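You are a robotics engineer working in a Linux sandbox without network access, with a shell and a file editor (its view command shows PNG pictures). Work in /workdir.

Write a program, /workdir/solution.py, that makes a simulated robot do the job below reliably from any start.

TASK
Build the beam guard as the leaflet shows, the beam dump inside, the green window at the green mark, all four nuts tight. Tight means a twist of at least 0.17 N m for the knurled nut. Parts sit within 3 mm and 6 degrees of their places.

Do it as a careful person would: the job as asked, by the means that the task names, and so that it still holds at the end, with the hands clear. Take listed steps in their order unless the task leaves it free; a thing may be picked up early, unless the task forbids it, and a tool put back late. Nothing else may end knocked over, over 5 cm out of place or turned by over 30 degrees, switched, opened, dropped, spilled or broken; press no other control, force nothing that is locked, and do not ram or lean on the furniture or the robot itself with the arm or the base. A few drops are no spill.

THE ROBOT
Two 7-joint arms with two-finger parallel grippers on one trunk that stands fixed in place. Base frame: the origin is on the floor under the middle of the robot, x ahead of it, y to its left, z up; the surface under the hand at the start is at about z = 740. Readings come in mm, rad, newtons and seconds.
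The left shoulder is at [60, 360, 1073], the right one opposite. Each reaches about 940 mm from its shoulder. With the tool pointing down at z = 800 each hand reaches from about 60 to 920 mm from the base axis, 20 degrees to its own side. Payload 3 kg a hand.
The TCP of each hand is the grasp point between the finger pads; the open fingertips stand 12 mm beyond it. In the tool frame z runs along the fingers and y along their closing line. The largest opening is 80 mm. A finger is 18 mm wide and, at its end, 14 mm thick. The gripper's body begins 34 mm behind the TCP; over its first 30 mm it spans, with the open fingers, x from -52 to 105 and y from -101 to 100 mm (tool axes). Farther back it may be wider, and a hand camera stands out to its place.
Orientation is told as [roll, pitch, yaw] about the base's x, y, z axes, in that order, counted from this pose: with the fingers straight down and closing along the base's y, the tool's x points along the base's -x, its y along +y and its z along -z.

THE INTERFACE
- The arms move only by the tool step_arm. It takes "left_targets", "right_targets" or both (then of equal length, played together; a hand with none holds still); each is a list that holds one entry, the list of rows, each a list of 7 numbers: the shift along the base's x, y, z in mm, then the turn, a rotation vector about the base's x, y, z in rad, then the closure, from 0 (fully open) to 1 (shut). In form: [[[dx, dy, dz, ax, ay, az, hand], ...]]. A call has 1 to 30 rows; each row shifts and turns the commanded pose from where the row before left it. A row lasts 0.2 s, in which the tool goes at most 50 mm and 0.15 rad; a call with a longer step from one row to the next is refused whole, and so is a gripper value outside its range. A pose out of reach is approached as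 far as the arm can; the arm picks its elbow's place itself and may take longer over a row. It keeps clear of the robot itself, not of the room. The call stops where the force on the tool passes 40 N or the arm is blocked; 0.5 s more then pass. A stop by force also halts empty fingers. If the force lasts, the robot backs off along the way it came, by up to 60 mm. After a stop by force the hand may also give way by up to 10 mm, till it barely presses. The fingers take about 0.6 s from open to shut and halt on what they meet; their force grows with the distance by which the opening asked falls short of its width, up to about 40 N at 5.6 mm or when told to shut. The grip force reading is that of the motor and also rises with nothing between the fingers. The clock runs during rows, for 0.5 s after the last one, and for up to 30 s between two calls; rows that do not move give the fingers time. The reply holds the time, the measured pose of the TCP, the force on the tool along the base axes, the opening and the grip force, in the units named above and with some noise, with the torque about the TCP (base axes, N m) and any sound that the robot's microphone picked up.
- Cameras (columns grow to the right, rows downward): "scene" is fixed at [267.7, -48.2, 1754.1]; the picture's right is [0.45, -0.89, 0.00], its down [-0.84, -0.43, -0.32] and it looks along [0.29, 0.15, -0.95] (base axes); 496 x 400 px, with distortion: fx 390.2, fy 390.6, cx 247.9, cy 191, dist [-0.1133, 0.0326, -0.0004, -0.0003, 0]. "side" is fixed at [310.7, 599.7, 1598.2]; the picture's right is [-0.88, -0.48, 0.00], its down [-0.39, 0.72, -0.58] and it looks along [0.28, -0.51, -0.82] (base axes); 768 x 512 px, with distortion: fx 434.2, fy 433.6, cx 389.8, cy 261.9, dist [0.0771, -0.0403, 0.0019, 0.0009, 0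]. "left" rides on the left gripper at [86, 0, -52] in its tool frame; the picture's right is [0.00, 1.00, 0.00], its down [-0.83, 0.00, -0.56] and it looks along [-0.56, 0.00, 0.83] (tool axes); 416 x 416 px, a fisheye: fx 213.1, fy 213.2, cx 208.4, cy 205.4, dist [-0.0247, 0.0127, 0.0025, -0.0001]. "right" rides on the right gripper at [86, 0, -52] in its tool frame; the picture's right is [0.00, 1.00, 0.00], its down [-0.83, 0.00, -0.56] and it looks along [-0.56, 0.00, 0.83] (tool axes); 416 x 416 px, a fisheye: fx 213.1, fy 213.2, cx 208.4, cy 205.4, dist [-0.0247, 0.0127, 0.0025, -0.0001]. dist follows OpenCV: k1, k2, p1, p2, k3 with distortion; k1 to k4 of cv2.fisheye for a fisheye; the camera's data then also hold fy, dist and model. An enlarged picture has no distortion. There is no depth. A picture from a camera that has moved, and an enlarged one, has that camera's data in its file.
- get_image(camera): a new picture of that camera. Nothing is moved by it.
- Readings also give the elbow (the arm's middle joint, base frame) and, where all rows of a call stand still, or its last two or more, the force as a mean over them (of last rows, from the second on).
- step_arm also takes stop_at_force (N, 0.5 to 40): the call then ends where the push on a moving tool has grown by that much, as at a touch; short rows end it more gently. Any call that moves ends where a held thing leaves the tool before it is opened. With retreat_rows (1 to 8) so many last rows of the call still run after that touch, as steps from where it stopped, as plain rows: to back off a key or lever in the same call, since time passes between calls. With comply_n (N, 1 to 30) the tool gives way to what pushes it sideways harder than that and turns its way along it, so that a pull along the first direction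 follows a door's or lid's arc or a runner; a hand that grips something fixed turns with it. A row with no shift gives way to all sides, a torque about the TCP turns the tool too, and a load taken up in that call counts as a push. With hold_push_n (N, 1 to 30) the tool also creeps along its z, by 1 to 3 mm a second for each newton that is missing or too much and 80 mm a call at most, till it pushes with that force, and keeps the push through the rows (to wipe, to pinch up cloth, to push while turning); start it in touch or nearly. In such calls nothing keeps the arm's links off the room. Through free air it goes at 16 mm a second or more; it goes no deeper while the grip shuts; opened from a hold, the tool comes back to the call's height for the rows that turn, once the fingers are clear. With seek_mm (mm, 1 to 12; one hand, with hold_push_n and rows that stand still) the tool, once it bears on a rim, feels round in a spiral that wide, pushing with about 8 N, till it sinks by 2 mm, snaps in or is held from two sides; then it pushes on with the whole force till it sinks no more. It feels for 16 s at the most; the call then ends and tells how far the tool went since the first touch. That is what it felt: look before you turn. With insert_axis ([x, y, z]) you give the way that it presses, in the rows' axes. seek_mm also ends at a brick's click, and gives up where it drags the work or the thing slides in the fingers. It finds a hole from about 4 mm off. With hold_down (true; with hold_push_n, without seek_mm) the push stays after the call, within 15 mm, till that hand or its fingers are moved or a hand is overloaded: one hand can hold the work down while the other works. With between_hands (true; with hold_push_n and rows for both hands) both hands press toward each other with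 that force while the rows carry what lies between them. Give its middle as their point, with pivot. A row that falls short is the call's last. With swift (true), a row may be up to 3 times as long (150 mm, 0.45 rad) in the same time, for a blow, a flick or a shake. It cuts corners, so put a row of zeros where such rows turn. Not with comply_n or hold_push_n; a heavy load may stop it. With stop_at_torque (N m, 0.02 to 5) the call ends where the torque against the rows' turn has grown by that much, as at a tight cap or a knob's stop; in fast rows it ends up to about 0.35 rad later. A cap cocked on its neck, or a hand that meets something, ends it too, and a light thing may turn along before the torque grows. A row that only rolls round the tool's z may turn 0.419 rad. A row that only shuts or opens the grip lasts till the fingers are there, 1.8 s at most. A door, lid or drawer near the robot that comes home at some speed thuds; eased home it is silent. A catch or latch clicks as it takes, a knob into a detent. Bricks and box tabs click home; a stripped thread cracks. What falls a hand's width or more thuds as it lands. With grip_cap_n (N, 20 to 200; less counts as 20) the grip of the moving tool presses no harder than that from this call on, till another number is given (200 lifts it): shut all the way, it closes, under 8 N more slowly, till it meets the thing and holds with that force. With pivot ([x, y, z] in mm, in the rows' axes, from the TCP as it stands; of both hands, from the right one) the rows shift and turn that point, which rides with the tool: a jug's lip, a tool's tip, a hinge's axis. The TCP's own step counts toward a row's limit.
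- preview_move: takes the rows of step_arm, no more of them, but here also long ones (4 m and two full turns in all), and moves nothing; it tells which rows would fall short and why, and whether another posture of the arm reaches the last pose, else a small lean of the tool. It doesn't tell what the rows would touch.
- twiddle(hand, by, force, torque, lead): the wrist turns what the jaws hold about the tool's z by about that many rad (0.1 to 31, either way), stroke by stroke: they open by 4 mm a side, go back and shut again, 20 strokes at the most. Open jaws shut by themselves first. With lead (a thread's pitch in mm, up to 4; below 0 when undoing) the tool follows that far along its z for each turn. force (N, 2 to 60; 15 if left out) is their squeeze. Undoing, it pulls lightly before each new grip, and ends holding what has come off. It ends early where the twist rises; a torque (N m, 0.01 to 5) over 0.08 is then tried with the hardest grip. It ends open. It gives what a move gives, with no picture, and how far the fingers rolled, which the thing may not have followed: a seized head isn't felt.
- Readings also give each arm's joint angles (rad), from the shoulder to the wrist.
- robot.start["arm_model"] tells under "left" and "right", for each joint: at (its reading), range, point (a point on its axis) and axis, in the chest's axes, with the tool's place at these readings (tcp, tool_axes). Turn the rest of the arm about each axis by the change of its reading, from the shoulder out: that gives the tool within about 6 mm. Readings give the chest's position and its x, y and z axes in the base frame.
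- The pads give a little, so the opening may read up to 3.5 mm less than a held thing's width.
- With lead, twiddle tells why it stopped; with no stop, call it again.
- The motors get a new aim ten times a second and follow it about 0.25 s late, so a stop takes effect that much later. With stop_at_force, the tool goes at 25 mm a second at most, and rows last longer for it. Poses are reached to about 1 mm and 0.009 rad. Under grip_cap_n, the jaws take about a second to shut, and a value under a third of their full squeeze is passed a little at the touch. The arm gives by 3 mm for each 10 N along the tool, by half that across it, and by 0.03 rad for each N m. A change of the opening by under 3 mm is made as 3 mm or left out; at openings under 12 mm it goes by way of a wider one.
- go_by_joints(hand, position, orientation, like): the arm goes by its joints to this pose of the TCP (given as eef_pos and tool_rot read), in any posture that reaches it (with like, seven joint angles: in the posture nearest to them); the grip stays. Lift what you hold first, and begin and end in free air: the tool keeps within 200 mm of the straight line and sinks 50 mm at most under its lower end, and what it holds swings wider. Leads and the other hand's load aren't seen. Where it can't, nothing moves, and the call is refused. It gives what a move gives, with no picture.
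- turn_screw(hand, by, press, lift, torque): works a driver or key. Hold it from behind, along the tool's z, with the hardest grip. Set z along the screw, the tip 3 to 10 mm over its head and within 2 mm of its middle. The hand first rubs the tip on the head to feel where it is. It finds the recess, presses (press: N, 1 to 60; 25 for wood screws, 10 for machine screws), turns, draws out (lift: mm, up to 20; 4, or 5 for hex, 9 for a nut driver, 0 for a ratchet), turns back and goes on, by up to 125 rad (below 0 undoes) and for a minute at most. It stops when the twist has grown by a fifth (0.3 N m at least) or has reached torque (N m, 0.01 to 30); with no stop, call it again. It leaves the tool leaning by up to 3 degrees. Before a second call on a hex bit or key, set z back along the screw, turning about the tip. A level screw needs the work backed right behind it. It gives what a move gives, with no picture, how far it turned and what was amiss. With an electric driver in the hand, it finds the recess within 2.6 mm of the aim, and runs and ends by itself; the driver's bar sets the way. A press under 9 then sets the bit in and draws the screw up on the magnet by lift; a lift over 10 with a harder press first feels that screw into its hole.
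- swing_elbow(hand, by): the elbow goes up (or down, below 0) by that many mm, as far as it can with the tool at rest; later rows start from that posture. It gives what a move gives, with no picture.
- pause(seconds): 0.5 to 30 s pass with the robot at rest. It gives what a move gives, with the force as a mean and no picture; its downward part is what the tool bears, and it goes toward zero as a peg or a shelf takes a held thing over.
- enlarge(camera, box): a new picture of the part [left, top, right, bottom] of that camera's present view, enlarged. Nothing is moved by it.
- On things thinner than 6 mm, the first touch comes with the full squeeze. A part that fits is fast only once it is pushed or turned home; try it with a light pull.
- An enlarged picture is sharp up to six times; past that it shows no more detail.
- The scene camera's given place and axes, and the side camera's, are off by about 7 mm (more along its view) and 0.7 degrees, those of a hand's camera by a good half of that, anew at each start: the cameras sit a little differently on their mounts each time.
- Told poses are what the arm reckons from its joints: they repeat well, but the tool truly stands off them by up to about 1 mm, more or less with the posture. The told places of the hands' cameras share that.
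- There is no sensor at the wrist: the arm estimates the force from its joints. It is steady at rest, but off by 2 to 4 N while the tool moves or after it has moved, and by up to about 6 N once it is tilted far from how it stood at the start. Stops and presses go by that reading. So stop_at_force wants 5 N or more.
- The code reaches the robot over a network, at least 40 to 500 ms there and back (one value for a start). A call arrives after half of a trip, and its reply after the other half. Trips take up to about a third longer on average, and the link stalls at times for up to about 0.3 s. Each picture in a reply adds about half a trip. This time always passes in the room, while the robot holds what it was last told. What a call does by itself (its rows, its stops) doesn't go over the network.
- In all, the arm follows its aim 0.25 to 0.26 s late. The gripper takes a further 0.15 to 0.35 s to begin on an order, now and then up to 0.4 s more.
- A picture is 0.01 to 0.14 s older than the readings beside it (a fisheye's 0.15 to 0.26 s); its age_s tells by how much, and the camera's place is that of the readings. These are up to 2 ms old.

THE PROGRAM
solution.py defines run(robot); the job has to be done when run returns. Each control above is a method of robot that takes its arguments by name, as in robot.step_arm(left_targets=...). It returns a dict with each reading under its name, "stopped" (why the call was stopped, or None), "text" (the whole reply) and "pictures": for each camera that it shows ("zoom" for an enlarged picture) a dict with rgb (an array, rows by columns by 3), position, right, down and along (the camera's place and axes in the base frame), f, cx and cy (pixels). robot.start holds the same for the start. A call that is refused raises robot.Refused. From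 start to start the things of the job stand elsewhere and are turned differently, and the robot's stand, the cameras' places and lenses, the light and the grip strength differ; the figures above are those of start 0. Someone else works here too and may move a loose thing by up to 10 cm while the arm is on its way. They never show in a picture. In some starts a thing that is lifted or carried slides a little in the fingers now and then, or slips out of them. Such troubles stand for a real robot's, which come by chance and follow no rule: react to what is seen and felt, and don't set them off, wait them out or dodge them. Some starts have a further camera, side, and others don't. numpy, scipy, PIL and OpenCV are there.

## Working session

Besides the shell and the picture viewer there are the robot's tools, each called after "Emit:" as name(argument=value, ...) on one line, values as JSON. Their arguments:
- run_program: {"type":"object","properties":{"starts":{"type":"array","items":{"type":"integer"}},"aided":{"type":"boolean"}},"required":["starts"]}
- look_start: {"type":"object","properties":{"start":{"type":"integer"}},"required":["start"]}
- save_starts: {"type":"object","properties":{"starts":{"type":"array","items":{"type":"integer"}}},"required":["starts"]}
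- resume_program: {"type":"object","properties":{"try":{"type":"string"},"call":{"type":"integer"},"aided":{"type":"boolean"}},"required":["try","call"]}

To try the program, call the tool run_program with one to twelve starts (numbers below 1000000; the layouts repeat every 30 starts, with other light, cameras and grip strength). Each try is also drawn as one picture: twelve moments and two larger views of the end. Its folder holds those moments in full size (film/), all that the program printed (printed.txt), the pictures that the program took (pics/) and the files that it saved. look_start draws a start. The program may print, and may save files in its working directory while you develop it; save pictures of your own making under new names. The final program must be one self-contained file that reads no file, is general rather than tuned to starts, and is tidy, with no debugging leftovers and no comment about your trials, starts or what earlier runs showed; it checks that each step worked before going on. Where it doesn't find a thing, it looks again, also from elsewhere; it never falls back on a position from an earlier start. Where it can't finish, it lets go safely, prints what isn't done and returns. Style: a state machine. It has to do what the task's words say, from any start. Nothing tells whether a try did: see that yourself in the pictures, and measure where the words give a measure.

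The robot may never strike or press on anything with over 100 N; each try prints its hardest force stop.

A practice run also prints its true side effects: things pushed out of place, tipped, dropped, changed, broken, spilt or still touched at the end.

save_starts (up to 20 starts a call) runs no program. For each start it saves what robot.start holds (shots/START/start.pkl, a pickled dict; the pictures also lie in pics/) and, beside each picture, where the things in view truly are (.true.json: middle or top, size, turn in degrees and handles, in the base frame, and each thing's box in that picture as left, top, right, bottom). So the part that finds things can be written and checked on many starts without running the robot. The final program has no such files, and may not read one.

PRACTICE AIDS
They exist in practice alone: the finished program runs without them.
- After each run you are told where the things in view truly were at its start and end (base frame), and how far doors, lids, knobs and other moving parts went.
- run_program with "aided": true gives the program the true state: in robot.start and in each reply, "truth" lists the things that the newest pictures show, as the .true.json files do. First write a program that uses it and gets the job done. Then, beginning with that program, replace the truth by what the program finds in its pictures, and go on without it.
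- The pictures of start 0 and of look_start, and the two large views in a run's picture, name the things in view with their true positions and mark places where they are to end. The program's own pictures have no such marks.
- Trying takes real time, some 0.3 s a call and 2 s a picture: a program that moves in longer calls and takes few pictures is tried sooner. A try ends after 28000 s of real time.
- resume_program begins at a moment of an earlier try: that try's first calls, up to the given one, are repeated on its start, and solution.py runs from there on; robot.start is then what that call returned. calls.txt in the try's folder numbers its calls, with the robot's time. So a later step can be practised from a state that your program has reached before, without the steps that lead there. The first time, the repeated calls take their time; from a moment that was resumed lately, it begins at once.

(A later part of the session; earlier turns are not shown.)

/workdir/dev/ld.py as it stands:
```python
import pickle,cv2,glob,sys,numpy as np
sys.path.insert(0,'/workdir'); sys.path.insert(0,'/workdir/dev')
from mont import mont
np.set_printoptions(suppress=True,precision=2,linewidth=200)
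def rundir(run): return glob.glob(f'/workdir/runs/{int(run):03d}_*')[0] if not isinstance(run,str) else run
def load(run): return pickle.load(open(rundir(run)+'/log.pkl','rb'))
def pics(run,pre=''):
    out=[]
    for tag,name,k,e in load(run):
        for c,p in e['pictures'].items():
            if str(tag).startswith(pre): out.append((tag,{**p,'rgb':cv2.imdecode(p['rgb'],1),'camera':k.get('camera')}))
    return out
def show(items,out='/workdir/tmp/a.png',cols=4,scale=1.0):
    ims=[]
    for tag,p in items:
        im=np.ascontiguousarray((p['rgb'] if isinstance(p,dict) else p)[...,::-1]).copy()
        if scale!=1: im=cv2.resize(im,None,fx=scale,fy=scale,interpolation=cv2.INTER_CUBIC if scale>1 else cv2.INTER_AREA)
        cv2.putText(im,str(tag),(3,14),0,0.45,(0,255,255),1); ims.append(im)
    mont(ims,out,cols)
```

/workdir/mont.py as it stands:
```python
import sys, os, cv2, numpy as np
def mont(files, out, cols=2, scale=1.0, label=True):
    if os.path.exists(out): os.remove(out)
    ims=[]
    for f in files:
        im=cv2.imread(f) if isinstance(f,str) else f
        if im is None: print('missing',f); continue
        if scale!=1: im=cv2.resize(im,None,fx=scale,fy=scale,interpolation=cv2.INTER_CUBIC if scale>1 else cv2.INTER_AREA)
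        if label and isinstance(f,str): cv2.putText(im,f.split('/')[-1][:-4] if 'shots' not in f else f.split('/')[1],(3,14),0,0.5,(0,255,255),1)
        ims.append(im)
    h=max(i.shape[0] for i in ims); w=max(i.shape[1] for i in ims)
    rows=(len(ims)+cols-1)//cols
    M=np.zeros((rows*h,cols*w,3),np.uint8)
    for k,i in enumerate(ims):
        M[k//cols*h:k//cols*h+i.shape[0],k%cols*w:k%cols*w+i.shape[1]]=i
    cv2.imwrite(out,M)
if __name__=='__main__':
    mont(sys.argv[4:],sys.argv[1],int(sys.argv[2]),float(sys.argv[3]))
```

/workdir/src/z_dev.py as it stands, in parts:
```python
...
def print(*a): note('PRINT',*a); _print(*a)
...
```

Emit:
run_program(starts=[0,1,3])

```text
start 0: the program ran to its end; ended at 757 s after 567 calls; force stops 1, the hardest at 43 N; side effects: guard panel is still touched; picture: runs/014_start0/film.png
truly, at the start (base frame, mm): guard base middle [590.0, 39.0, 809.0], turned -87.0 degrees; beam dump middle [663.0, 267.0, 758.0], turned -107.0 degrees; guard panel middle [660.0, -135.0, 798.0], turned -90.0 degrees; guard panel middle [534.0, -135.0, 798.0], turned -90.0 degrees; guard panel middle [618.0, -135.0, 798.0], turned -90.0 degrees; laser window middle [576.0, -135.0, 798.0], turned -90.0 degrees; slotted post middle [633.0, -252.0, 795.0], turned -58.0 degrees; slotted post middle [390.0, -141.0, 795.0], turned -40.0 degrees; slotted post middle [455.0, -65.0, 795.0], turned 148.0 degrees; slotted post middle [751.0, 254.0, 795.0], turned -40.0 degrees; guard roof middle [416.0, 331.0, 755.0], turned 18.0 degrees; knurled nut middle [337.0, 162.0, 747.0], turned -78.0 degrees; knurled nut middle [445.0, 121.0, 755.0], turned -97.0 degrees; knurled nut middle [363.0, 37.0, 747.0], turned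 69.0 degrees; knurled nut middle [368.0, -51.0, 747.0], turned 153.0 degrees; end stop middle [567.0, -330.0, 767.0], turned 0.0 degrees
truly, at the end (base frame, mm): guard base middle [590.0, 39.0, 809.0], turned -87.0 degrees; beam dump middle [590.0, 39.0, 766.0], turned 137.0 degrees; guard panel middle [659.0, -133.0, 826.0], turned -90.0 degrees; guard panel middle [591.0, -23.0, 806.0], turned -177.0 degrees; guard panel middle [618.0, -135.0, 798.0], turned -90.0 degrees; laser window middle [576.0, -135.0, 798.0], turned -90.0 degrees; slotted post middle [532.0, -26.0, 804.0], turned -176.0 degrees; slotted post middle [648.0, 105.0, 804.0], turned -87.0 degrees; slotted post middle [655.0, -19.0, 804.0], turned 94.0 degrees; slotted post middle [525.0, 98.0, 804.0], turned -87.0 degrees; guard roof middle [416.0, 331.0, 755.0], turned 18.0 degrees; knurled nut middle [337.0, 162.0, 747.0], turned -78.0 degrees; knurled nut middle [445.0, 121.0, 755.0], turned -97.0 degrees; knurled nut middle [363.0, 37.0, 747.0], turned 69.0 degrees; knurled nut middle [368.0, -51.0, 747.0], turned 153.0 degrees; panel rack middle [597.0, -135.0, 753.0], turned -90.0 degrees
INSERT: the right arm was held up (stopped in row 3 (right hand): the held thing left the tool; the commanded pose is now the measured one)
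the blue panel stops 108 mm over its place
the blue panel stops 118 mm over its place
the blue panel stops 116 mm over its place
INSERT: the right arm was held up (stopped in row 2 (right hand): the force on the tool passed its limit at 43 N (the readings are from after the stop); the commanded pose is now the measured one)
RECOVER: the place for the blue panel is not free
RECOVER: the place for the blue panel is not free
RECOVER: the place for the blue panel is not free
RECOVER: the place for the blue panel is not free
PICK: the right arm was held up (stopped in row 4 (right hand): the held thing left the tool; the commanded pose is now the measured one)
the blue panel stops 113 mm over its place
the blue panel stops 113 mm over its place
the blue panel stops 114 mm over its place
the blue panel stops 114 mm over its place
the blue panel stops 113 mm over its place
the blue panel stops 112 mm over its place
the blue panel stops 96 mm over its place
the blue panel stops 112 mm over its place
the blue panel stops 95 mm over its place
the blue panel stops 112 mm over its place
INSERT: the blue panel does not go in
RECOVER: the place for the blue panel is not free
The hands could not be cleared: the place for the blue panel is not free
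Not done: blue panel not fitted, blue panel not fitted, blue panel not fitted, green window not fitted, roof not fitted, nut not fitted, nut not fitted, nut not fitted, nut not fitted

start 1: the program ran to its end; ended at 519 s after 295 calls; force stops 0; side effects: none; picture: runs/014_start1/film.png
truly, at the start (base frame, mm): guard base middle [506.0, -127.0, 809.0], turned -91.0 degrees; beam dump middle [631.0, 82.0, 758.0], turned 163.0 degrees; guard panel middle [632.0, -300.0, 798.0], turned -89.0 degrees; guard panel middle [506.0, -303.0, 798.0], turned -89.0 degrees; guard panel middle [590.0, -301.0, 798.0], turned -89.0 degrees; laser window middle [548.0, -302.0, 798.0], turned -89.0 degrees; slotted post middle [414.0, -382.0, 795.0], turned -10.0 degrees; slotted post middle [477.0, -458.0, 795.0], turned 121.0 degrees; slotted post middle [440.0, -285.0, 795.0], turned 16.0 degrees; slotted post middle [659.0, 4.0, 795.0], turned -173.0 degrees; guard roof middle [427.0, 93.0, 755.0], turned -52.0 degrees; knurled nut middle [381.0, -61.0, 747.0], turned -158.0 degrees; knurled nut middle [316.0, -58.0, 747.0], turned 151.0 degrees; knurled nut middle [288.0, -169.0, 747.0], turned 169.0 degrees; knurled nut middle [361.0, -312.0, 755.0], turned -9.0 degrees; panel rack middle [569.0, -302.0, 753.0], turned -89.0 degrees
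truly, at the end (base frame, mm): guard base middle [506.0, -127.0, 809.0], turned -91.0 degrees; beam dump middle [549.0, -167.0, 774.0], turned -106.0 degrees; guard panel middle [632.0, -300.0, 798.0], turned -89.0 degrees; guard panel middle [506.0, -303.0, 798.0], turned -89.0 degrees; guard panel middle [590.0, -301.0, 798.0], turned -89.0 degrees; laser window middle [548.0, -302.0, 798.0], turned -89.0 degrees; slotted post middle [414.0, -382.0, 795.0], turned -10.0 degrees; slotted post middle [477.0, -458.0, 795.0], turned 121.0 degrees; slotted post middle [440.0, -285.0, 795.0], turned 16.0 degrees; slotted post middle [659.0, 4.0, 795.0], turned -173.0 degrees; guard roof middle [427.0, 93.0, 755.0], turned -52.0 degrees; knurled nut middle [380.0, 146.0, 752.0], turned -66.0 degrees; knurled nut middle [316.0, -58.0, 747.0], turned 151.0 degrees; knurled nut middle [288.0, -169.0, 747.0], turned 169.0 degrees; knurled nut middle [361.0, -312.0, 755.0], turned -9.0 degrees; vee block middle [463.0, -577.0, 762.0], turned 0.0 degrees
SET_DOWN: the right arm was held up (stopped in row 15 (right hand): the held thing left the tool; the commanded pose is now the measured one)
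INSERT: the left arm was held up (stopped in row 9 (left hand): the held thing left the tool; the commanded pose is now the measured one)
PLAN: no beam dump is to be had
PLAN: no beam dump is to be had
PLAN: no beam dump is to be had
PLAN: no beam dump is to be had
PLAN: no beam dump is to be had
PLAN: no beam dump is to be had
PLAN: no beam dump is to be had
PLAN: no beam dump is to be had
Not done: beam dump not fitted, post not fitted, post not fitted, post not fitted, post not fitted, blue panel not fitted, blue panel not fitted, blue panel not fitted, green window not fitted, roof not fitted, nut not fitted, nut not fitted, nut not fitted, nut not fitted

start 3: the program ran to its end; ended at 1547 s after 1036 calls; force stops 0; side effects: none; picture: runs/014_start3/film.png
truly, at the start (base frame, mm): guard base middle [634.0, -49.0, 809.0], turned -84.0 degrees; beam dump middle [648.0, 205.0, 758.0], turned 81.0 degrees; guard panel middle [729.0, -252.0, 798.0], turned -86.0 degrees; guard panel middle [603.0, -260.0, 798.0], turned -86.0 degrees; guard panel middle [687.0, -255.0, 798.0], turned -86.0 degrees; laser window middle [645.0, -258.0, 798.0], turned -86.0 degrees; slotted post middle [458.0, -290.0, 795.0], turned 85.0 degrees; slotted post middle [631.0, -363.0, 795.0], turned -74.0 degrees; slotted post middle [430.0, -155.0, 795.0], turned 20.0 degrees; slotted post middle [754.0, 302.0, 795.0], turned 3.0 degrees; guard roof middle [487.0, 202.0, 755.0], turned -49.0 degrees; knurled nut middle [390.0, 28.0, 747.0], turned -59.0 degrees; knurled nut middle [494.0, 1.0, 755.0], turned -97.0 degrees; knurled nut middle [387.0, -32.0, 747.0], turned 155.0 degrees; knurled nut middle [410.0, -103.0, 747.0], turned 160.0 degrees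; end stop middle [617.0, -430.0, 767.0], turned 0.0 degrees
truly, at the end (base frame, mm): guard base middle [577.0, 4.0, 809.0], turned -48.0 degrees; beam dump middle [577.0, 5.0, 766.0], turned 93.0 degrees; guard panel middle [536.0, 51.0, 806.0], turned -138.0 degrees; guard panel middle [617.0, -42.0, 806.0], turned -138.0 degrees; guard panel middle [624.0, 45.0, 806.0], turned -48.0 degrees; laser window middle [531.0, -37.0, 806.0], turned -48.0 degrees; slotted post middle [572.0, -83.0, 804.0], turned 132.0 degrees; slotted post middle [664.0, -1.0, 804.0], turned -138.0 degrees; slotted post middle [490.0, 9.0, 804.0], turned 42.0 degrees; slotted post middle [582.0, 91.0, 804.0], turned -48.0 degrees; guard roof middle [576.0, 5.0, 874.0], turned -138.0 degrees; knurled nut middle [572.0, -83.0, 871.0], turned -79.0 degrees; knurled nut middle [439.0, -12.0, 755.0], turned -73.0 degrees; knurled nut middle [582.0, 92.0, 871.0], turned -6.0 degrees; knurled nut middle [489.0, 9.0, 871.0], turned -172.0 degrees; spacer sleeve middle [440.0, -580.0, 761.0], turned -90.0 degrees
TIGHTEN: the base is not where it was seen
the nut stops 13 mm over its place
the nut stops 13 mm over its place
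the nut stops 13 mm over its place
TIGHTEN: the base is not where it was seen
TIGHTEN: the base is not where it was seen
TIGHTEN: the base is not where it was seen
TIGHTEN: the base is not where it was seen
TIGHTEN: the nut is not to be seen in its place
TIGHTEN: the nut is not to be seen in its place
PLAN: no nut is to be had
PLAN: no nut is to be had
PLAN: no nut is to be had
Not done: nut not fitted
```

```bash
cd /workdir/runs; cut -c1-200 014_start0/notes.txt | head -125 | grep -v "== CHECK\|== INSERT"
```

```text
0 0 == SURVEY
31 32    mount left [ 0.28  0.27 -7.99  0.4   0.08  0.5 ] [590.54  39.71 756.32   0.     0.   -86.95]
42 54    mount right [-3.89 -1.91 -2.1  -0.2   0.18 -0.22] [590.05  40.12 756.32  -0.     0.   -87.05]
42 54    parts post[752 254 852   0] post[455 -65 852   0] post[ 633 -252  852    0] post[ 390 -140  852    0] anel[ 660 -135  852    0] anel[ 618 -134  851    0] anel[ 534 -134  852    0] ndow[ 576 -
42 54 == PICK beam dump left [663.73 267.23 779.12   0.    -0.    30.  ] -> [590.05  40.12 786.32  -0.     0.   -87.05] strain 6.3
45 80    base base 0.91 [590.69  39.48 756.07   0.   -86.94] d [ 0.67  0.6  -0.26  0.11]
49 86    loose dump 0.94 [664.26 267.48 777.12  -0.    -0.  ] d [ 0.53  0.25 -2.   -0.  ]
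52 90    loose dump 0.96 [664.15 267.65 777.66  -0.    -0.  ] d [-0.11  0.17  0.54 -0.  ]
55 95    lower 0.0 [-0.3  0.4  1.2]
60 103    base base 0.91 [590.14  38.99 756.43   0.   -87.17] d [ 0.46 -0.57  0.37 -0.23]
61 103    load dump 0.87 [-0.18  0.16  8.85 -0.02 -0.11 -0.15]
65 111    lower 0.0 [0.7 0.8 2.6]
70 116    base base 0.89 [590.07  39.66 756.18   0.   -86.96] d [-0.67 -0.04 -0.25  0.21]
71 116    seat dump 1.00 [-0.17 -0.45 30.41 -0.    0.   -0.  ]
71 116 == PICK post left [751.68 254.4  852.02  -0.    -0.   -40.45] -> [524.86  98.28 861.18  -0.     0.   -86.96] strain 3.1
75 120    loose post 0.84 [751.51 254.45 852.2   -0.    49.73] d [-0.08  0.15  0.18  0.18]
78 123    loose post 0.85 [751.25 254.32 852.33  -0.    49.69] d [-0.27  0.12  0.14 -0.04]
80 127    lower 0.0 [ 0.2 -0.9  1.6]
86 134    base base 0.82 [590.24  39.52 755.95   0.   -86.98] d [ 0.15  0.16 -0.23 -0.02]
87 134    load post 0.93 [ 0.04  0.16  3.99 -0.13  0.12  0.25]
92 148    lower 2.5 [-0.3  0.2  1.4]
97 153    base base 0.76 [590.3   40.25 755.11   0.   -86.97] d [-0.73  0.11 -0.84  0.01]
98 153    seat post 0.96 [-61.63 -61.69 106.73   0.    -0.    -0.16]
98 153 == PICK post right [ 633.18 -252.    851.67    0.      0.    122.39] -> [531.66 -24.94 860.11   0.     0.     3.03] strain 3.2
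101 162    base base 0.88 [590.5   39.16 756.73   0.   -87.05] d [ 1.1   0.13  1.62 -0.07]
105 168    loose post 0.89 [ 633.2  -251.57  852.52   -0.     32.41] d [0.25 0.35 0.85 0.02]
108 171    loose post 0.90 [ 633.48 -251.88  852.76   -0.     32.39] d [ 0.07 -0.41  0.24 -0.02]
111 176    lower 0.0 [0.9 0.6 0.2]
117 184    base base 0.72 [590.59  39.8  755.73   0.   -86.88] d [-0.64  0.13 -1.01  0.17]
118 184    load post 0.95 [ 0.83 -0.03  4.28 -0.04  0.23  0.  ]
125 201    lower 2.8 [0.9 1.4 0. ]
130 205    base base 0.71 [590.57  39.76 755.79   0.   -86.93] d [ 0.04 -0.02  0.06 -0.05]
131 205    seat post 0.94 [ 61.82 -62.21 105.85   0.    -0.    90.19]
131 205 == PICK post left [ 390.28 -140.39  852.47   -0.      0.    -39.23] -> [649.16 104.99 860.79  -0.     0.   -86.93] strain 3.2
134 214    base base 0.90 [590.63  39.43 756.35   0.   -86.93] d [ 0.32  0.04  0.56 -0.  ]
138 218    loose post 0.84 [ 390.57 -140.36  852.45   -0.     50.47] d [ 0.21 -0.21 -0.03 -0.3 ]
141 221    loose post 0.86 [ 390.84 -140.35  852.45   -0.     50.43] d [ 0.18 -0.2   0.   -0.04]
143 225    lower 0.0 [-0.3  0.9  1.6]
149 232    base base 0.87 [590.31  39.24 755.94   0.   -87.01] d [ 0.18 -0.33 -0.41 -0.08]
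150 232    load post 0.91 [ 0.56  0.14  4.41 -0.1   0.09  0.16]
157 248    lower 2.4 [-0.6  1.2  0.9]
162 253    base base 0.90 [590.64  39.28 756.02   0.   -86.93] d [-0.02  0.33  0.08  0.08]
163 253    seat post 0.96 [-62.31  61.88 105.48   0.    -0.    -0.57]
163 253 == PICK post right [454.7  -65.05 852.45   0.     0.    57.96] -> [655.87 -19.31 861.02   0.     0.     3.07] strain 3.4
166 262    base base 0.85 [590.37  39.99 756.38   0.   -87.01] d [-0.72 -0.23  0.36 -0.08]
170 265    loose post 0.83 [454.58 -64.7  852.61  -0.    58.28] d [0.23 0.29 0.17 0.32]
173 268    loose post 0.90 [454.5  -64.68 852.55  -0.    58.39] d [-0.03  0.08 -0.06  0.11]
177 274    lower 0.0 [0.  1.2 0. ]
183 282    base base 0.87 [589.97  39.78 756.72   0.   -86.99] d [ 0.18 -0.41  0.34  0.02]
184 282    load post 0.96 [-0.   -0.03  3.65 -0.36 -0.22 -0.02]
189 296    lower 0.0 [-2.1  0.3  4.2]
194 301    base base 0.89 [589.92  39.82 756.79   0.   -86.98] d [-0.04 -0.05  0.06  0.01]
195 301    seat post 0.99 [ 61.94  61.74 104.93   0.    -0.    89.71]
195 301 == PICK blue panel right [ 533.71 -134.33  852.24    0.      0.     90.03] -> [593.19 -22.1  860.79   0.     0.     3.02] strain 5.9
199 306    loose anel 0.60 [ 534.19 -134.59  852.53    0.     90.35] d [-0.26 -0.47  0.29  0.33]
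202 309    loose anel 0.61 [ 534.57 -136.13  853.85    0.     90.28] d [-1.54 -0.38  1.32 -0.07]
205 314    lower 0.0 [ 1.   1.3 -0.7]
210 322    base base 0.89 [590.25  39.68 756.56   0.   -86.97] d [ 0.16  0.33 -0.22  0.01]
211 322    load anel 0.74 [ 2.83 -0.01 -2.21 -0.08  0.62  0.12]
214 332    lower 0.0 [ 0.6  1.5 -1.9]
219 337    base base 0.88 [590.26  39.66 756.52   0.   -86.96] d [ 0.02  0.01 -0.04  0.  ]
220 337    seat anel 0.91 [ 62.39  -0.66 108.7   -0.    -0.    89.56]
220 337 == PICK blue panel right [592.91 -22.68 865.22   0.     0.     2.6 ] -> [593.55 -22.25 860.52   0.     0.     3.04] strain 3.8
224 340    loose anel 0.50 [589.34 -22.22 864.75   0.     3.53] d [-3.54  0.62 -0.47  0.93]
227 343    loose anel 0.84 [588.74 -23.09 866.23  -0.     2.31] d [-0.65 -0.83  1.48 -1.22]
227 343 == PICK blue panel right [588.74 -23.09 866.23  -0.    -0.     2.31] -> [593.55 -22.25 860.52   0.     0.     3.04] strain 3.7
232 347    loose anel 0.48 [588.44 -22.22 866.34   0.     3.67] d [-0.27  0.88  0.11  1.36]
235 350    loose anel 0.90 [589.46 -22.87 865.88  -0.     2.09] d [ 0.97 -0.71 -0.46 -1.58]
239 355    lower 0.0 [0.  0.3 0.1]
242 359 STOP stopped in row 3 (right hand): the held thing left the tool; the commanded pose is now the measured one
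242 359 PRINT INSERT: the right arm was held up (stopped in row 3 (right hand): the held thing left the tool; the commanded pose is now the measured one)
242 359 == RECOVER
246 368 == SURVEY
266 379    parts anel[ 660 -134  852    0] anel[ 618 -134  851    0] anel[ 583 -146  850    0] ndow[ 576 -134  851    0] roof[417 332 772   0] nut[363  38 757   0] nut[368 -50 757   0] nut[449 121 759
266 379 == PICK nut right [448.94 121.41 759.09 -17.36 -48.07 144.02] -> [ 350.   -130.    759.      0.    -22.92    0.  ] strain 10.0
271 406    loose nut 0.88 [445.18 122.26 763.11  -0.   -58.77] d [-2.68 -2.78  4.02 -0.  ]
271 406 == PICK blue panel right [ 659.94 -133.68  851.54    0.      0.     90.08] -> [594.04 -22.37 859.98   0.     0.     3.04] strain 5.9
273 411    base base 0.80 [589.77  40.01 756.79   0.   -86.89] d [-0.53 -0.95  0.81  0.07]
277 415    loose anel 0.60 [ 659.84 -134.51  852.9     0.     90.33] d [-0.83  0.1   1.36  0.25]
280 418    loose anel 0.52 [ 660.44 -139.6   856.27   -0.     90.64] d [-5.08 -0.57  3.37  0.31]
280 418 == PICK blue panel right [ 660.44 -139.6   856.27   -0.     -0.     90.64] -> [593.13 -21.9  860.79   0.     0.     3.11] strain 4.4
285 422    loose anel 0.52 [ 660.35 -139.08  858.29    0.     90.67] d [0.51 0.09 2.02 0.03]
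288 425    loose anel 0.53 [ 660.57 -141.04  857.03    0.     90.63] d [-1.96 -0.19 -1.26 -0.04]
292 431    lower 0.0 [0.9 1.2 0.5]
297 438    base base 0.88 [590.47  39.97 756.42   0.   -87.56] d [ 0.08  0.69 -0.37 -0.66]
298 438    load anel 0.61 [-0.06 -0.35  1.63 -0.3   1.    0.61]
304 445    lower 110.3 [-4.5  1.9  1.3]
304 445 PRINT the blue panel stops 108 mm over its place
308 448    base base 0.91 [589.91  39.78 756.24   0.   -87.02] d [ 0.17 -0.57 -0.18  0.54]
309 448    load anel 0.76 [ 0.32 -0.41  1.57 -0.39  2.53  0.6 ]
313 453    lower 119.6 [-0.1  0.6  0.2]
313 453 PRINT the blue panel stops 118 mm over its place
317 455    base base 0.91 [590.07  39.88 756.26   0.   -86.97] d [-0.1   0.16  0.02  0.05]
318 455    load anel 0.68 [ 0.54 -0.47  0.71 -0.57  1.2   0.67]
322 460    lower 117.7 [1.1 0.5 1.1]
322 460 PRINT the blue panel stops 116 mm over its place
326 463    base base 0.91 [590.23  39.69 756.4    0.   -86.97] d [0.2  0.15 0.14 0.  ]
327 463    load anel 0.62 [-0.13 -0.58  1.42 -0.87  0.25  0.89]
331 468 STOP stopped in row 2 (right hand): the force on the tool passed its limit at 43 N (the readings are from after the stop); the commanded pose is now the me
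331 468 PRINT INSERT: the right arm was held up (stopped in row 2 (right hand): the force on the tool passed its limit at 43 N (the readings are from after the stop); the commanded pose is now the mea
331 468 == RECOVER
335 473    load anel 0.54 [-1.49 -0.63  0.58 -0.86  0.36  1.02]
339 480    lower 15.9 [ 1.1 -0.4 -0.3]
339 480 PRINT RECOVER: the place for the blue panel is not free
339 480 == RECOVER
343 484    load anel 0.53 [-1.1  -0.65 -1.91 -0.81  1.33  0.98]
347 491    lower 16.6 [1.  1.3 1.3]
347 491 PRINT RECOVER: the place for the blue panel is not free
347 491 == RECOVER
351 495    load anel 0.64 [-0.88 -0.53 -2.37 -0.65  1.54  0.79]
355 502    lower 15.8 [ 0.2 -0.4  1.5]
```

```bash
cd /workdir/runs; cut -c1-220 014_start1/notes.txt | head -36
```

```text
0 0 == SURVEY
31 34    mount left [ 0.3   1.74 -2.2  -0.24  0.07 -0.37] [ 505.33 -126.1   751.82   -0.      0.    -90.75]
42 55    mount right [ 0.75 -4.07 -4.23 -0.17 -0.06 -0.26] [ 505.56 -126.53  751.82   -0.     -0.    -90.65]
42 55    parts post[658   5 848   0] post[ 478 -458  847    0] post[ 441 -284  848    0] post[ 414 -382  846    0] anel[ 633 -300  845    0] anel[ 508 -303  854    0] anel[ 591 -300  854    0] ndow[ 549 -302  846    0] r
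42 55 == PICK nut right [380.77 -60.4  751.39   0.    -0.    -0.  ] -> [380. 240. 757.   0.   0. 150.] strain 3.8
46 79    loose nut 0.99 [380.94 -60.79 752.64   0.    -0.  ] d [ 0.16 -0.39  1.24 -0.  ]
49 83    loose nut 0.77 [380.99 -60.44 752.86   0.    -0.  ] d [ 0.05  0.35  0.22 -0.  ]
51 87    lower 0.0 [ 0.2 -0.1 -0.2]
53 89 == SET_DOWN
55 94 STOP stopped in row 15 (right hand): the held thing left the tool; the commanded pose is now the measured one
55 94 PRINT SET_DOWN: the right arm was held up (stopped in row 15 (right hand): the held thing left the tool; the commanded pose is now the measured one)
55 94 == RECOVER
59 104 == SURVEY
79 116    parts post[659   4 849   0] post[ 441 -284  849    0] post[ 414 -381  849    0] post[ 478 -456  850    0] anel[ 632 -298  848    0] anel[ 591 -301  851    0] anel[ 508 -303  846    0] ndow[ 548 -300  848    0] 
79 116 == PICK beam dump left [630.52  81.81 774.69   0.    -0.   -30.  ] -> [ 505.39 -126.4   782.63   -0.     -0.    -90.73] strain 7.0
82 144    base base 0.89 [ 505.32 -126.32  751.68    0.    -90.83] d [-0.08 -0.06 -0.95 -0.1 ]
86 148    loose dump 0.96 [631.33  82.11 772.75  -0.     0.  ] d [ 0.81  0.3  -1.94  0.  ]
89 152    loose dump 0.96 [631.63  81.81 773.04  -0.     0.  ] d [ 0.3  -0.3   0.29  0.  ]
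91 156    lower 0.0 [ 1.8 -0.4 -2.1]
93 159 == INSERT
95 163 STOP stopped in row 9 (left hand): the held thing left the tool; the commanded pose is now the measured one
95 163 SOUND heard: thud
95 163 PRINT INSERT: the left arm was held up (stopped in row 9 (left hand): the held thing left the tool; the commanded pose is now the measured one)
95 163 == RECOVER
99 172 == SURVEY
119 184    parts post[658   4 849   0] post[ 414 -382  848    0] post[ 478 -458  848    0] post[ 441 -285  848    0] anel[ 591 -301  846    0] anel[ 507 -303  848    0] anel[ 633 -300  847    0] ndow[ 549 -301  848    0]
119 184 PRINT PLAN: no beam dump is to be had
119 184 == RECOVER
123 217 == SURVEY
143 229    parts post[658   5 848   0] post[ 477 -458  849    0] post[ 441 -285  849    0] post[ 415 -383  846    0] anel[ 632 -300  847    0] anel[ 590 -300  847    0] anel[ 506 -303  848    0] ndow[ 549 -302  847    0]
143 229 PRINT PLAN: no beam dump is to be had
143 229 == RECOVER
147 258 == SURVEY
167 270    parts post[658   4 848   0] post[ 477 -457  850    0] post[ 440 -285  849    0] post[ 414 -382  848    0] anel[ 632 -299  848    0] anel[ 590 -301  848    0] anel[ 509 -303  856    0] ndow[ 548 -302  849    0]
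167 270 PRINT PLAN: no beam dump is to be had
167 270 == RECOVER
```

```bash
cd /workdir/runs; grep -v "== CHECK\|== INSERT\|base base\|loose \|lower 0.0" 014_start3/notes.txt | cut -c1-150 | sed -n 2,125p
```

```text
31 35    mount left [ 3.7   2.89 -1.14  0.49 -0.13  0.02] [634.24 -49.52 754.2   -0.     0.   -84.12]
42 57    mount right [-2.37  5.19  0.35 -0.23  0.25 -0.52] [634.39 -49.58 754.2    0.    -0.   -83.97]
42 57    parts post[ 632 -363  850    0] post[753 301 852   0] post[ 430 -155  850    0] post[ 459 -290  850    0] anel[ 730 -253  849    0] anel[ 603
42 57 == PICK beam dump left [648.32 205.34 776.16  -0.    -0.    30.  ] -> [634.39 -49.58 784.2   -0.    -0.     6.03] strain 5.9
62 106    load dump 0.95 [ 0.5  -0.09  8.8  -0.17  0.01  0.2 ]
72 120    seat dump 1.00 [-0.41 -0.48 30.83  0.    0.   90.  ]
72 120 == PICK post left [ 430.29 -155.36  849.54   -0.      0.    -69.57] -> [566.43   5.93 859.19   0.     0.   -84.18] strain 2.9
88 139    load post 0.94 [-0.43 -0.07  3.81 -0.3   0.05  0.14]
99 160    seat post 0.96 [-61.73 -61.86 105.34   0.    -0.    -0.54]
99 160 == PICK post right [ 458.58 -290.14  849.92    0.      0.     -5.13] -> [ 578.69 -117.86  859.09    0.     -0.      5.88] strain 3.0
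120 189    load post 0.94 [-0.5  -0.17  3.42  0.12  0.04 -0.15]
125 204    lower 3.2 [-0.7  0.1  0.4]
131 209    seat post 0.96 [ 61.85 -62.5  105.93  -0.    -0.    89.9 ]
131 209 == PICK post left [753.37 301.13 851.53  -0.     0.     2.77] -> [689.57  18.4  858.29   0.     0.   -83.86] strain 3.3
150 238    load post 0.93 [-0.13 -0.12  4.73  0.25 -0.17 -0.03]
157 255    lower 2.9 [-0.9 -0.8  0.7]
163 260    seat post 0.95 [-62.18  61.59 105.41   0.    -0.     0.12]
163 260 == PICK post right [ 631.79 -363.31  850.21   -0.     -0.    106.31] -> [ 701.92 -104.92  858.97    0.     -0.      5.87] strain 3.3
184 292    load post 0.95 [-0.19 -0.14  3.61 -0.16  0.01 -0.05]
195 312    seat post 0.99 [ 62.18  62.31 105.46  -0.    -0.    89.49]
195 312 == PICK blue panel right [ 603.17 -260.69  850.23    0.     -0.     94.43] -> [ 640.86 -111.6   858.44   -0.     -0.      6.03] strain 5.5
210 333    load anel 0.92 [ 1.99  0.07 -0.85 -0.13  1.21  0.11]
221 351    seat anel 0.76 [ 61.7    0.17 102.11   0.     0.    89.59]
221 351 == PICK blue panel right [ 730.05 -252.6   848.57   -0.      0.     93.99] -> [627.67  11.76 858.11  -0.    -0.     6.03] strain 6.2
236 371    load anel 0.93 [ 2.53 -0.06  0.49 -0.12  1.34  0.13]
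245 387    seat anel 0.98 [-61.52  -0.   101.39   0.     0.    89.32]
245 387 == PICK blue panel right [ 689.13 -255.04  848.05   -0.      0.     92.38] -> [695.82 -43.04 858.62   0.     0.    96.09] strain 6.9
262 408    load anel 0.93 [ 2.16 -0.   -0.05  0.24  1.06  0.05]
272 425    seat anel 0.70 [  0.15  62.14 101.6   -0.    -0.   179.94]
272 425 == PICK green window right [ 646.04 -258.45  849.36    0.      0.     94.54] -> [572.61 -56.12 858.31   0.     0.    96.03] strain 2.8
287 443    load ndow 0.61 [ 0.38 -0.14  1.65  0.17  0.2   0.06]
296 458    seat ndow 0.94 [  0.   -61.66 101.54   0.     0.   179.91]
296 458 == PICK roof left [487.05 202.31 770.74   0.     0.    41.1 ] -> [634.41 -50.14 890.22  -0.    -0.   -83.96] strain 7.7
314 491    load roof 0.75 [-0.19 -0.03  7.76 -0.05  0.1  -0.1 ]
324 503    seat roof 0.73 [ -0.62   0.05 134.29  -0.    -0.    -0.  ]
324 503 == PICK nut left [ 409.49 -102.92  754.19   -0.     -0.    150.  ] -> [ 566.27    6.15  878.5     0.     -0.   -159.15] strain 4.8
340 528    load nut 0.81 [ 0.41 -0.05 -1.86 -0.13  0.41 -0.24]
346 537    lower 7.9 [-0.4  0.8 -0.1]
351 541    seat nut 0.88 [-61.79 -62.04 129.93   0.    -0.   -75.  ]
351 541 == TIGHTEN
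355 549    seat nut 0.82 [-61.9  -61.72 129.18   0.    -0.   -75.  ]
362 563    stroke False roll -2.52 q7 -2.676 z 884.4 gap 24.0 grip 40.0 [-4.   1.3  0.3]
367 574    stroke False roll -2.52 q7 -2.672 z 883.4 gap 23.5 grip 39.5 [-5.1  2.2  2.2]
372 584    stroke False roll -2.52 q7 -2.676 z 882.5 gap 24.0 grip 39.9 [-6.3  3.9  0. ]
378 597    stroke False roll -2.51 q7 -2.662 z 881.9 gap 23.8 grip 39.8 [-0.9  2.8  0. ]
385 611    stroke False roll -2.51 q7 -2.66 z 881.9 gap 23.5 grip 39.6 [0.2 2.8 2.1]
390 619    stroke True roll 1.71 q7 1.25 z 880.5 gap 24.0 grip 40.5 [-0.9  1.2 -0.1]
395 629    stroke False roll 1.31 q7 0.881 z 880.4 gap 23.5 grip 40.1 [-3.   1.4 -0.5]
400 636    stroke True roll 1.51 q7 1.063 z 880.6 gap 24.0 grip 40.2 [-1.2  1.1  1.7]
405 646    stroke False roll 1.31 q7 0.881 z 880.4 gap 23.5 grip 40.3 [-3.8  6.4 -1.3]
410 657    stroke False roll -2.52 q7 -2.676 z 879.0 gap 24.0 grip 39.7 [-5.2  2.6  1. ]
417 671    stroke True roll -1.90 q7 -2.089 z 879.2 gap 23.5 grip 39.7 [-0.3  1.7  0.5]
422 678    stroke True roll 2.49 q7 1.946 z 879.7 gap 24.0 grip 40.0 [-1.   2.1  2. ]
427 683 PRINT TIGHTEN: the base is not where it was seen
427 683 == RECOVER
430 691 == SURVEY
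450 704    parts nut[387 -32 754   0] nut[390  27 754   0] nut[494   1 762   0] leaf [ 898. -125.    1.] [891. 570.  -1.]
450 704 == TIGHTEN
455 720    seat nut 0.76 [-62.22 -61.89 122.87  -0.    -0.   -75.  ]
462 730    stroke True roll 2.27 q7 1.62 z 879.2 gap 23.8 grip 40.3 [-2.1  0.4  1.7]
467 737    stroke True roll 2.36 q7 1.707 z 880.1 gap 23.5 grip 39.4 [1.1 0.8 1.2]
473 741    seat nut 0.80 [-62.32 -61.91 123.16  -0.    -0.   -75.  ]
473 741 == PICK nut right [390.3  27.4 754.   -0.   -0.  120. ] -> [ 567.71 -104.46  878.53   -0.      0.    115.75] strain 5.1
494 776    load nut 0.90 [ 1.45 -0.15 -1.53  0.11  1.42  0.  ]
498 782    lower 7.6 [ 0.3 -1.2  1.3]
503 786    seat nut 0.72 [  63.02  -62.75  127.91    0.      0.   -165.  ]
503 786 == TIGHTEN
507 791    seat nut 0.91 [  62.42  -62.69  129.15   -0.      0.   -165.  ]
512 801    stroke False roll -2.52 q7 2.018 z 885.1 gap 23.5 grip 40.2 [-2.8 -0.6  0.5]
517 812    stroke False roll -2.52 q7 2.011 z 883.9 gap 24.0 grip 40.0 [ 2.6 -0.5  1.7]
522 823    stroke False roll -2.52 q7 2.004 z 882.9 gap 23.5 grip 40.2 [ 2.9 -1.6  1.8]
527 833    stroke False roll -2.51 q7 2.002 z 882.7 gap 24.0 grip 40.1 [ 2.9 -1.4  1.9]
532 844    stroke True roll -0.55 q7 0.223 z 882.1 gap 23.8 grip 40.0 [ 0.2 -1.8  1. ]
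537 854    stroke False roll 1.32 q7 -1.482 z 882.1 gap 23.5 grip 40.1 [1.2 0.7 0.6]
542 863    stroke False roll -2.51 q7 1.993 z 880.5 gap 24.0 grip 40.4 [4.  1.1 0.8]
548 876    stroke False roll -2.51 q7 1.993 z 880.4 gap 23.5 grip 40.0 [ 1.7 -1.1  1.8]
554 887    stroke True roll -1.40 q7 0.983 z 879.6 gap 24.0 grip 39.9 [-1.3  0.8  0.7]
561 898    stroke True roll 2.24 q7 -2.354 z 880.2 gap 23.5 grip 40.3 [-0.3 -3.   1.6]
567 902    seat nut 0.91 [  61.98  -62.48  123.29   -0.      0.   -165.  ]
567 902 == PICK nut left [386.65 -31.82 754.12   0.     0.    -0.  ] -> [ 665.01   40.12  878.52   -0.      0.   -153.93] strain 4.9
588 943    load nut 0.93 [ 1.7  -0.12 -2.66  0.41  1.01 -0.  ]
593 950    lower 15.0 [-1.2  0.3  0.2]
593 950 PRINT the nut stops 13 mm over its place
599 953    load nut 0.91 [ 1.88 -0.13 -2.74  0.44  1.35  0.01]
605 962    lower 14.6 [-0.2  0.4  1.4]
605 962 PRINT the nut stops 13 mm over its place
611 965    load nut 0.91 [ 1.84 -0.14 -2.7   0.47  1.45  0.08]
615 971    lower 15.2 [-1.6  1.6  0.5]
615 971 PRINT the nut stops 13 mm over its place
621 974    load nut 0.91 [ 1.81 -0.13 -2.67  0.48  1.52  0.15]
629 985    lower 7.4 [-0.3 -0.8  1.8]
634 989    seat nut 0.88 [-62.49  61.5  131.1   -0.    -0.   -75.  ]
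634 989 == TIGHTEN
639 998    seat nut 0.66 [-62.45  61.66 130.28  -0.    -0.   -75.  ]
647 1013    stroke True roll -0.02 q7 -0.768 z 885.6 gap 23.8 grip 39.7 [-0.9  0.3  1.4]
653 1025    stroke False roll 1.31 q7 0.454 z 886.3 gap 24.0 grip 39.9 [-4.   1.6  0.4]
660 1036    stroke False roll -2.52 q7 -3.049 z 885.4 gap 23.5 grip 40.1 [5.1 0.  1.4]
666 1048    stroke False roll -2.52 q7 -3.044 z 883.9 gap 24.2 grip 39.4 [ 2.6  0.9 -1.2]
671 1059    stroke False roll -2.52 q7 -3.06 z 884.6 gap 23.5 grip 39.9 [2.2 2.3 0.7]
678 1071    stroke False roll -2.52 q7 -3.053 z 882.6 gap 24.0 grip 40.6 [3.9 1.8 1. ]
683 1082    stroke False roll -2.51 q7 -3.039 z 882.4 gap 23.8 grip 40.5 [ 2.8  0.4 -0.2]
689 1094    stroke False roll -2.52 q7 -3.04 z 881.5 gap 23.5 grip 40.3 [-0.3  4.1  0.2]
694 1105    stroke True roll -1.79 q7 -2.379 z 880.3 gap 24.2 grip 39.8 [ 1.5 -0.7  0.1]
699 1113    stroke True roll 2.49 q7 1.546 z 881.3 gap 23.8 grip 39.9 [-1.   0.8  0.8]
704 1118 PRINT TIGHTEN: the base is not where it was seen
704 1118 == RECOVER
707 1124 == SURVEY
727 1137    parts nut[471  -2 762   0] leaf [ 899. -126.    1.] [892. 570.  -1.]
727 1137 == TIGHTEN
732 1152    seat nut 0.77 [-60.5   61.35 123.95   0.    -0.   -75.  ]
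740 1165    stroke True roll 2.35 q7 1.351 z 881.1 gap 23.5 grip 40.3 [-0.3 -0.3  2.2]
747 1176    stroke True roll 1.95 q7 0.984 z 881.2 gap 23.5 grip 39.6 [ 0.2  0.6 -1.5]
752 1180 PRINT TIGHTEN: the base is not where it was seen
752 1180 == RECOVER
755 1187 == SURVEY
775 1200    parts nut[456  -6 762   0] leaf [ 899. -125.    1.] [892. 566.  -1.] [ 891. -654.    1.]
775 1200 == TIGHTEN
780 1215    seat nut 0.71 [-61.81  61.27 124.32  -0.    -0.   -75.  ]
786 1225    stroke True roll 2.43 q7 1.354 z 880.8 gap 24.0 grip 40.0 [-4.2  2.7  1.7]
791 1230    stroke True roll 2.49 q7 1.414 z 880.9 gap 24.0 grip 40.3 [-1.4  1.9 -0.2]
796 1235 PRINT TIGHTEN: the base is not where it was seen
796 1235 == RECOVER
799 1242 == SURVEY
819 1255    parts nut[449  -9 762   0] leaf [ 898. -126.    1.] [892. 557.  -1.] [ 891. -694.    1.]
```

View /workdir/runs/014_start1/film.png

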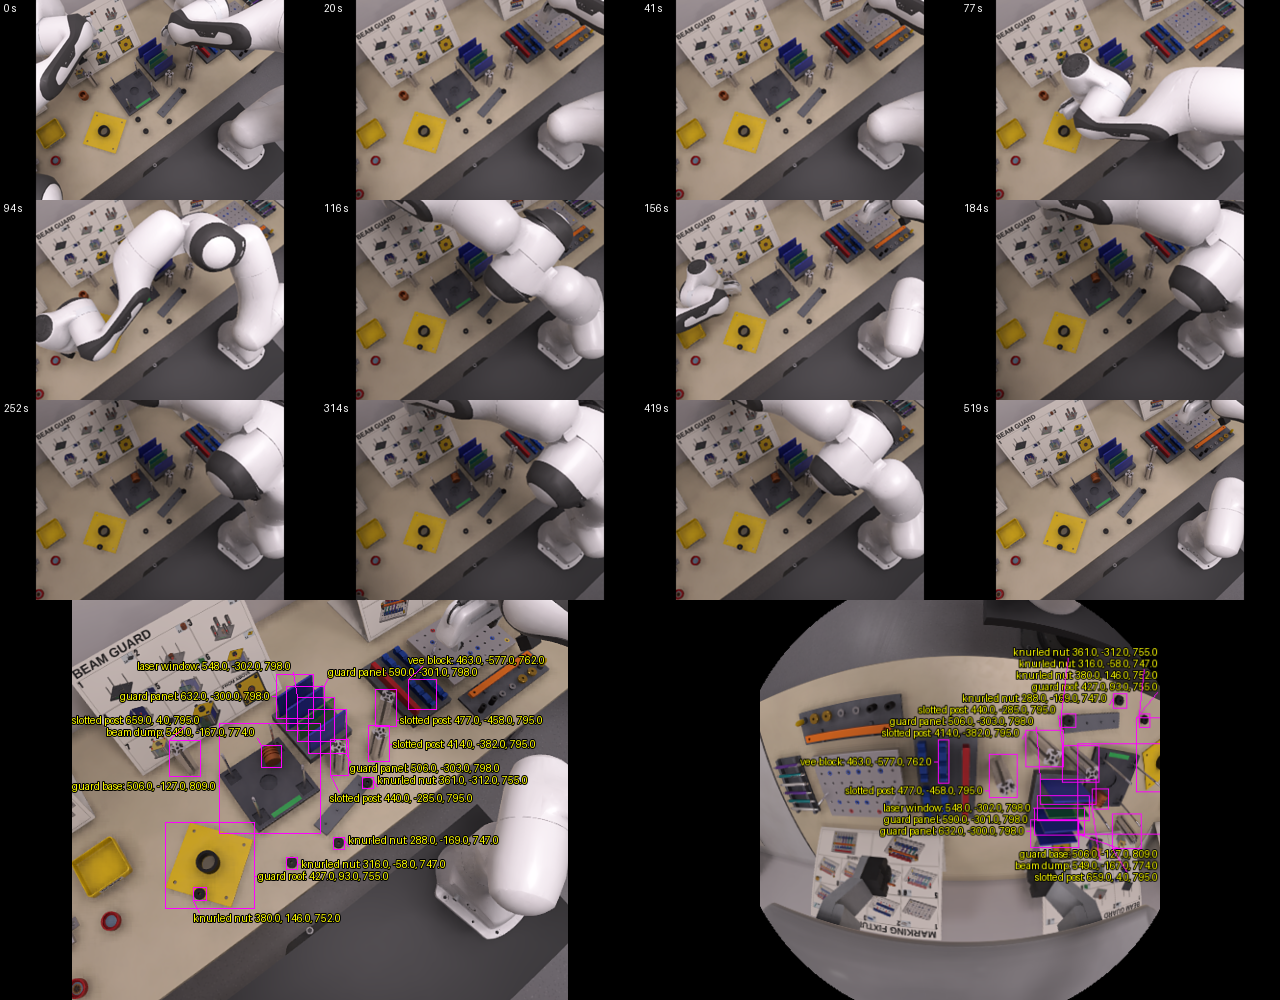

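```bash
cd /workdir/dev; cat > calls.py <<'E'
from ld import *
L=load(sys.argv[1] if '/' in sys.argv[1] else '/workdir/runs/'+sys.argv[1])
for r in sys.argv[2:]:
  a,b=map(int,r.split('-'))
  for i,(tag,name,k,e) in enumerate(L,1):
    if a<=i<=b and name=='step_arm':
        s='left' if 'left_targets' in k else 'right'; R=np.array(k[s+'_targets'][0])
        print(i,e['time_s'],s[0],len(R),R[:,:6].sum(0).round(1)[[0,1,2,5]],np.array(e[s+'_eef_pos']),e[s+'_tool_rot'][2],np.array(e[s+'_ft_force']),e[s+'_wrist_torque'][2],e[s+'_finger_gap'],e[s+'_grasp_force'],(e['stopped'] or '')[11:18],e.get('heard',''))
E
python3 calls.py 014_start1 51-56 91-96; python3 calls.py 014_start0 239-242; grep -n "left the tool" -B12 ../runs/014_start0/notes.txt | tail -14 | cut -c1-150; grep "base base" ../runs/014_start3/notes.txt | tail -32 | cut -c1-100
```

```text
51 86.6 r 6 [  0.1   0.1 -17.9  -0. ] [380.2 -60.1 754.6] 0.0 [ 0.2 -0.1 -0.2] 0.07 39.0 0.0  
52 88.0 r 2 [0. 0. 0. 0.] [380.2 -60.1 754.6] 0.0 [ 0.3 -0.2 -0.3] 0.07 23.8 31.3  
53 89.4 r 4 [ 0.  0. 30.  0.] [380.6 -60.7 784.1] 0.0 [ 0.4  1.  -2.4] -0.12 23.8 30.7  
54 90.9 r 4 [  0.    0.  133.1  -0. ] [380.4 -60.4 917.5] 0.0 [ 0.9  0.6 -1.1] 0.04 23.8 31.4  
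55 94.4 r 21 [ -0.1 299.7   0.1   2.6] [381.  173.9 917.7] 2.047 [-0.7 -0.3 -0.7] -0.1 0.0 24.3 row 15  
56 95.3 l 2 [ 0.  0.  0. -0.] [ 378.5  540.1 1101. ] -0.002 [ 2.4 -1.6 -2. ] -0.08 80.0 0.1  
91 156.2 l 10 [  0.    0.  -28.1  -0. ] [631.6  81.3 765.4] -0.522 [ 1.8 -0.4 -2.1] 0.12 58.1 0.0  
92 158.1 l 2 [0. 0. 0. 0.] [631.6  81.3 765.5] -0.522 [ 1.9 -0.5 -2.2] -0.23 39.8 30.7  
93 159.4 l 4 [ 0.  0. 30. -0.] [631.6  82.3 795.7] -0.522 [ 2.2 -3.3 -2.6] -0.45 39.8 31.2  
94 160.9 l 4 [  0.    0.  135.1   0. ] [631.   82.2 930.3] -0.522 [ 2.4  2.3 -5.4] -0.09 39.8 31.5  
95 163.1 l 10 [-126.6 -208.4    0.    -1.1] [ 504.8 -126.3  930.3] -1.588 [ 1.6 -1.3  1.2] -0.14 29.6 0.1 row 9 ( thud
96 164.4 l 2 [0. 0. 0. 0.] [ 504.8 -126.2  930.4] -1.587 [ 1.5 -1.1 -0.1] -0.09 44.1 0.0  
239 355.4 r 8 [  0.2  -0.3 -23.6   0. ] [589.5 -22.6 863.2] 0.038 [0.  0.3 0.1] -0.03 23.3 0.0  
240 356.8 r 2 [0. 0. 0. 0.] [589.5 -22.5 863.1] 0.04 [0.2 0.7 0.1] -0.01 4.3 39.4  
241 358.1 r 4 [ 0.  0. 30. -0.] [589.1 -22.7 893.6] 0.038 [-0.9  0.  -1.9] -0.15 4.3 39.9  
242 359.3 r 3 [  0.    0.  110.3  -0. ] [589.1 -22.4 988.2] 0.038 [-1.3  1.6 -1.5] 0.0 0.0 28.8 row 3 ( 
129-363 513    lower 16.0 [0.1 0.2 0. ]
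130-363 513 PRINT RECOVER: the place for the blue panel is not free
131-363 513 == RECOVER
132-367 516    load anel 0.61 [-0.96 -0.54 -3.92 -0.63  1.89  1.01]
133-371 524    lower 13.5 [0.4 0.9 1.7]
134-376 533 == SURVEY
135-396 545    parts anel[ 661 -132  855    0] anel[ 618 -135  852    0] anel[ 581 -147  851    0] ndow[ 576 -134  852    0] roof[417 331 774   0] nut
136-396 545 == PICK blue panel right [ 660.66 -131.73  854.51    0.     -0.     88.95] -> [594.41 -22.07 859.53   0.     0.     3.04] strain 4.9
137-399 568    base base 0.79 [590.41  39.57 756.39  -0.   -86.86] d [ 0.24 -0.73  0.85  0.11]
138-403 573    loose anel 0.45 [ 659.81 -135.13  855.46    0.     90.47] d [-3.42  0.79  0.95  1.52]
139-406 576    loose anel 0.43 [ 659.77 -135.44  855.44   -0.     91.12] d [-0.31  0.04 -0.02  0.65]
140-408 579    lower 0.0 [-0.3  0.5  0.5]
141:410 582 STOP stopped in row 4 (right hand): the held thing left the tool; the commanded pose is now the measured one
142:410 582 PRINT PICK: the right arm was held up (stopped in row 4 (right hand): the held thing left the tool; the commanded pose is now the measured
323 503    base base 0.94 [634.26 -49.21 754.5   -0.   -84.15] d [-0.27  0.08 -0.    0.09]
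339 528    base base 0.86 [633.6  -49.69 754.55  -0.   -84.22] d [ 0.41 -0.7   0.05 -0.07]
350 541    base base 0.84 [633.78 -49.42 754.4   -0.   -84.16] d [-0.26  0.2  -0.15  0.06]
354 549    base base 0.70 [635.02 -49.66 753.98  -0.   -84.18] d [ 0.37  1.21 -0.42 -0.02]
427 683    base base 0.15 [634.31 -47.26 753.9   -0.   -83.94] d [-2.46 -0.46 -0.08  0.24]
454 720    base base 0.71 [622.93 -36.37 754.84  -0.   -80.41] d [ 0.1   0.71 -0.19  0.01]
472 741    base base 0.73 [617.06 -31.99 754.53  -0.   -79.25] d [-5.29 -5.06 -0.31  1.16]
476 754    base base 0.94 [616.55 -31.65 754.46  -0.   -79.11] d [-0.43 -0.43 -0.07  0.14]
493 776    base base 0.93 [616.25 -31.5  754.35   0.   -79.09] d [-0.2  -0.26 -0.11  0.03]
502 786    base base 0.60 [616.62 -29.76 753.57   0.   -79.35] d [-1.64  0.69 -0.78 -0.26]
506 791    base base 0.73 [616.29 -32.14 754.39   0.   -79.  ] d [ 2.29 -0.77  0.81  0.35]
566 902    base base 0.93 [616.07 -32.63 754.52   0.   -78.93] d [ 0.44 -0.3   0.13  0.07]
570 918    base base 0.71 [616.32 -32.58 755.1    0.   -79.13] d [-0.    0.25  0.58 -0.2 ]
587 943    base base 0.80 [615.76 -32.29 754.55  -0.   -79.13] d [-0.4  -0.49 -0.55 -0.  ]
598 953    base base 0.83 [615.86 -32.27 754.79  -0.   -79.11] d [0.   0.1  0.25 0.02]
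610 965    base base 0.81 [615.86 -32.33 754.47  -0.   -79.11] d [ 0.06 -0.01 -0.32  0.  ]
620 974    base base 0.84 [615.65 -32.21 754.56  -0.   -79.12] d [-0.16 -0.18  0.09 -0.01]
633 989    base base 0.62 [616.53 -31.74 754.23  -0.   -79.27] d [-0.3   0.95 -0.33 -0.15]
638 998    base base 0.98 [615.38 -32.46 754.63  -0.   -79.2 ] d [ 0.49 -1.27  0.4   0.07]
704 1118    base base 0.15 [613.34 -32.72 754.62  -0.   -74.52] d [-0.13 -2.05 -0.    4.68]
731 1152    base base 0.67 [603.54 -20.73 755.05   0.   -69.86] d [-1.48  0.49  0.17  0.63]
752 1180    base base 0.14 [603.58 -22.69 755.05   0.   -67.87] d [ 1.86 -0.64  0.01  1.99]
779 1215    base base 1.00 [592.02 -15.42 754.72   0.   -63.58] d [ 0.26 -0.45  0.11 -0.17]
796 1235    base base 0.23 [594.94 -16.37 754.74   0.   -60.17] d [2.15 2.2  0.02 3.41]
823 1269    base base 0.63 [585.6  -10.07 754.62   0.   -58.9 ] d [ 0.02  0.   -0.26 -0.24]
841 1290    base base 0.33 [586.42 -13.14 754.74   0.   -54.94] d [ 3.05 -0.89  0.12  3.96]
868 1324    base base 1.00 [581.41  -2.02 754.72  -0.   -53.06] d [-0.3   0.04 -0.54 -0.12]
888 1347    base base 0.62 [577.59  -6.84 754.77  -0.   -55.53] d [ 1.56 -5.96  0.05 -2.47]
916 1383    base base 1.00 [578.59   0.51 754.57   0.   -50.84] d [-0.16 -0.09 -0.21 -0.26]
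938 1409    base base 0.65 [577.27  -0.49 754.63   0.   -51.17] d [-0.06 -1.65  0.07 -0.33]
966 1443    base base 1.00 [577.31   2.56 754.53  -0.   -49.27] d [-0.34 -0.24 -0.06 -0.06]
984 1464    base base 0.96 [576.76   3.94 754.64  -0.   -48.28] d [-1.41  0.48  0.1   0.99]
```

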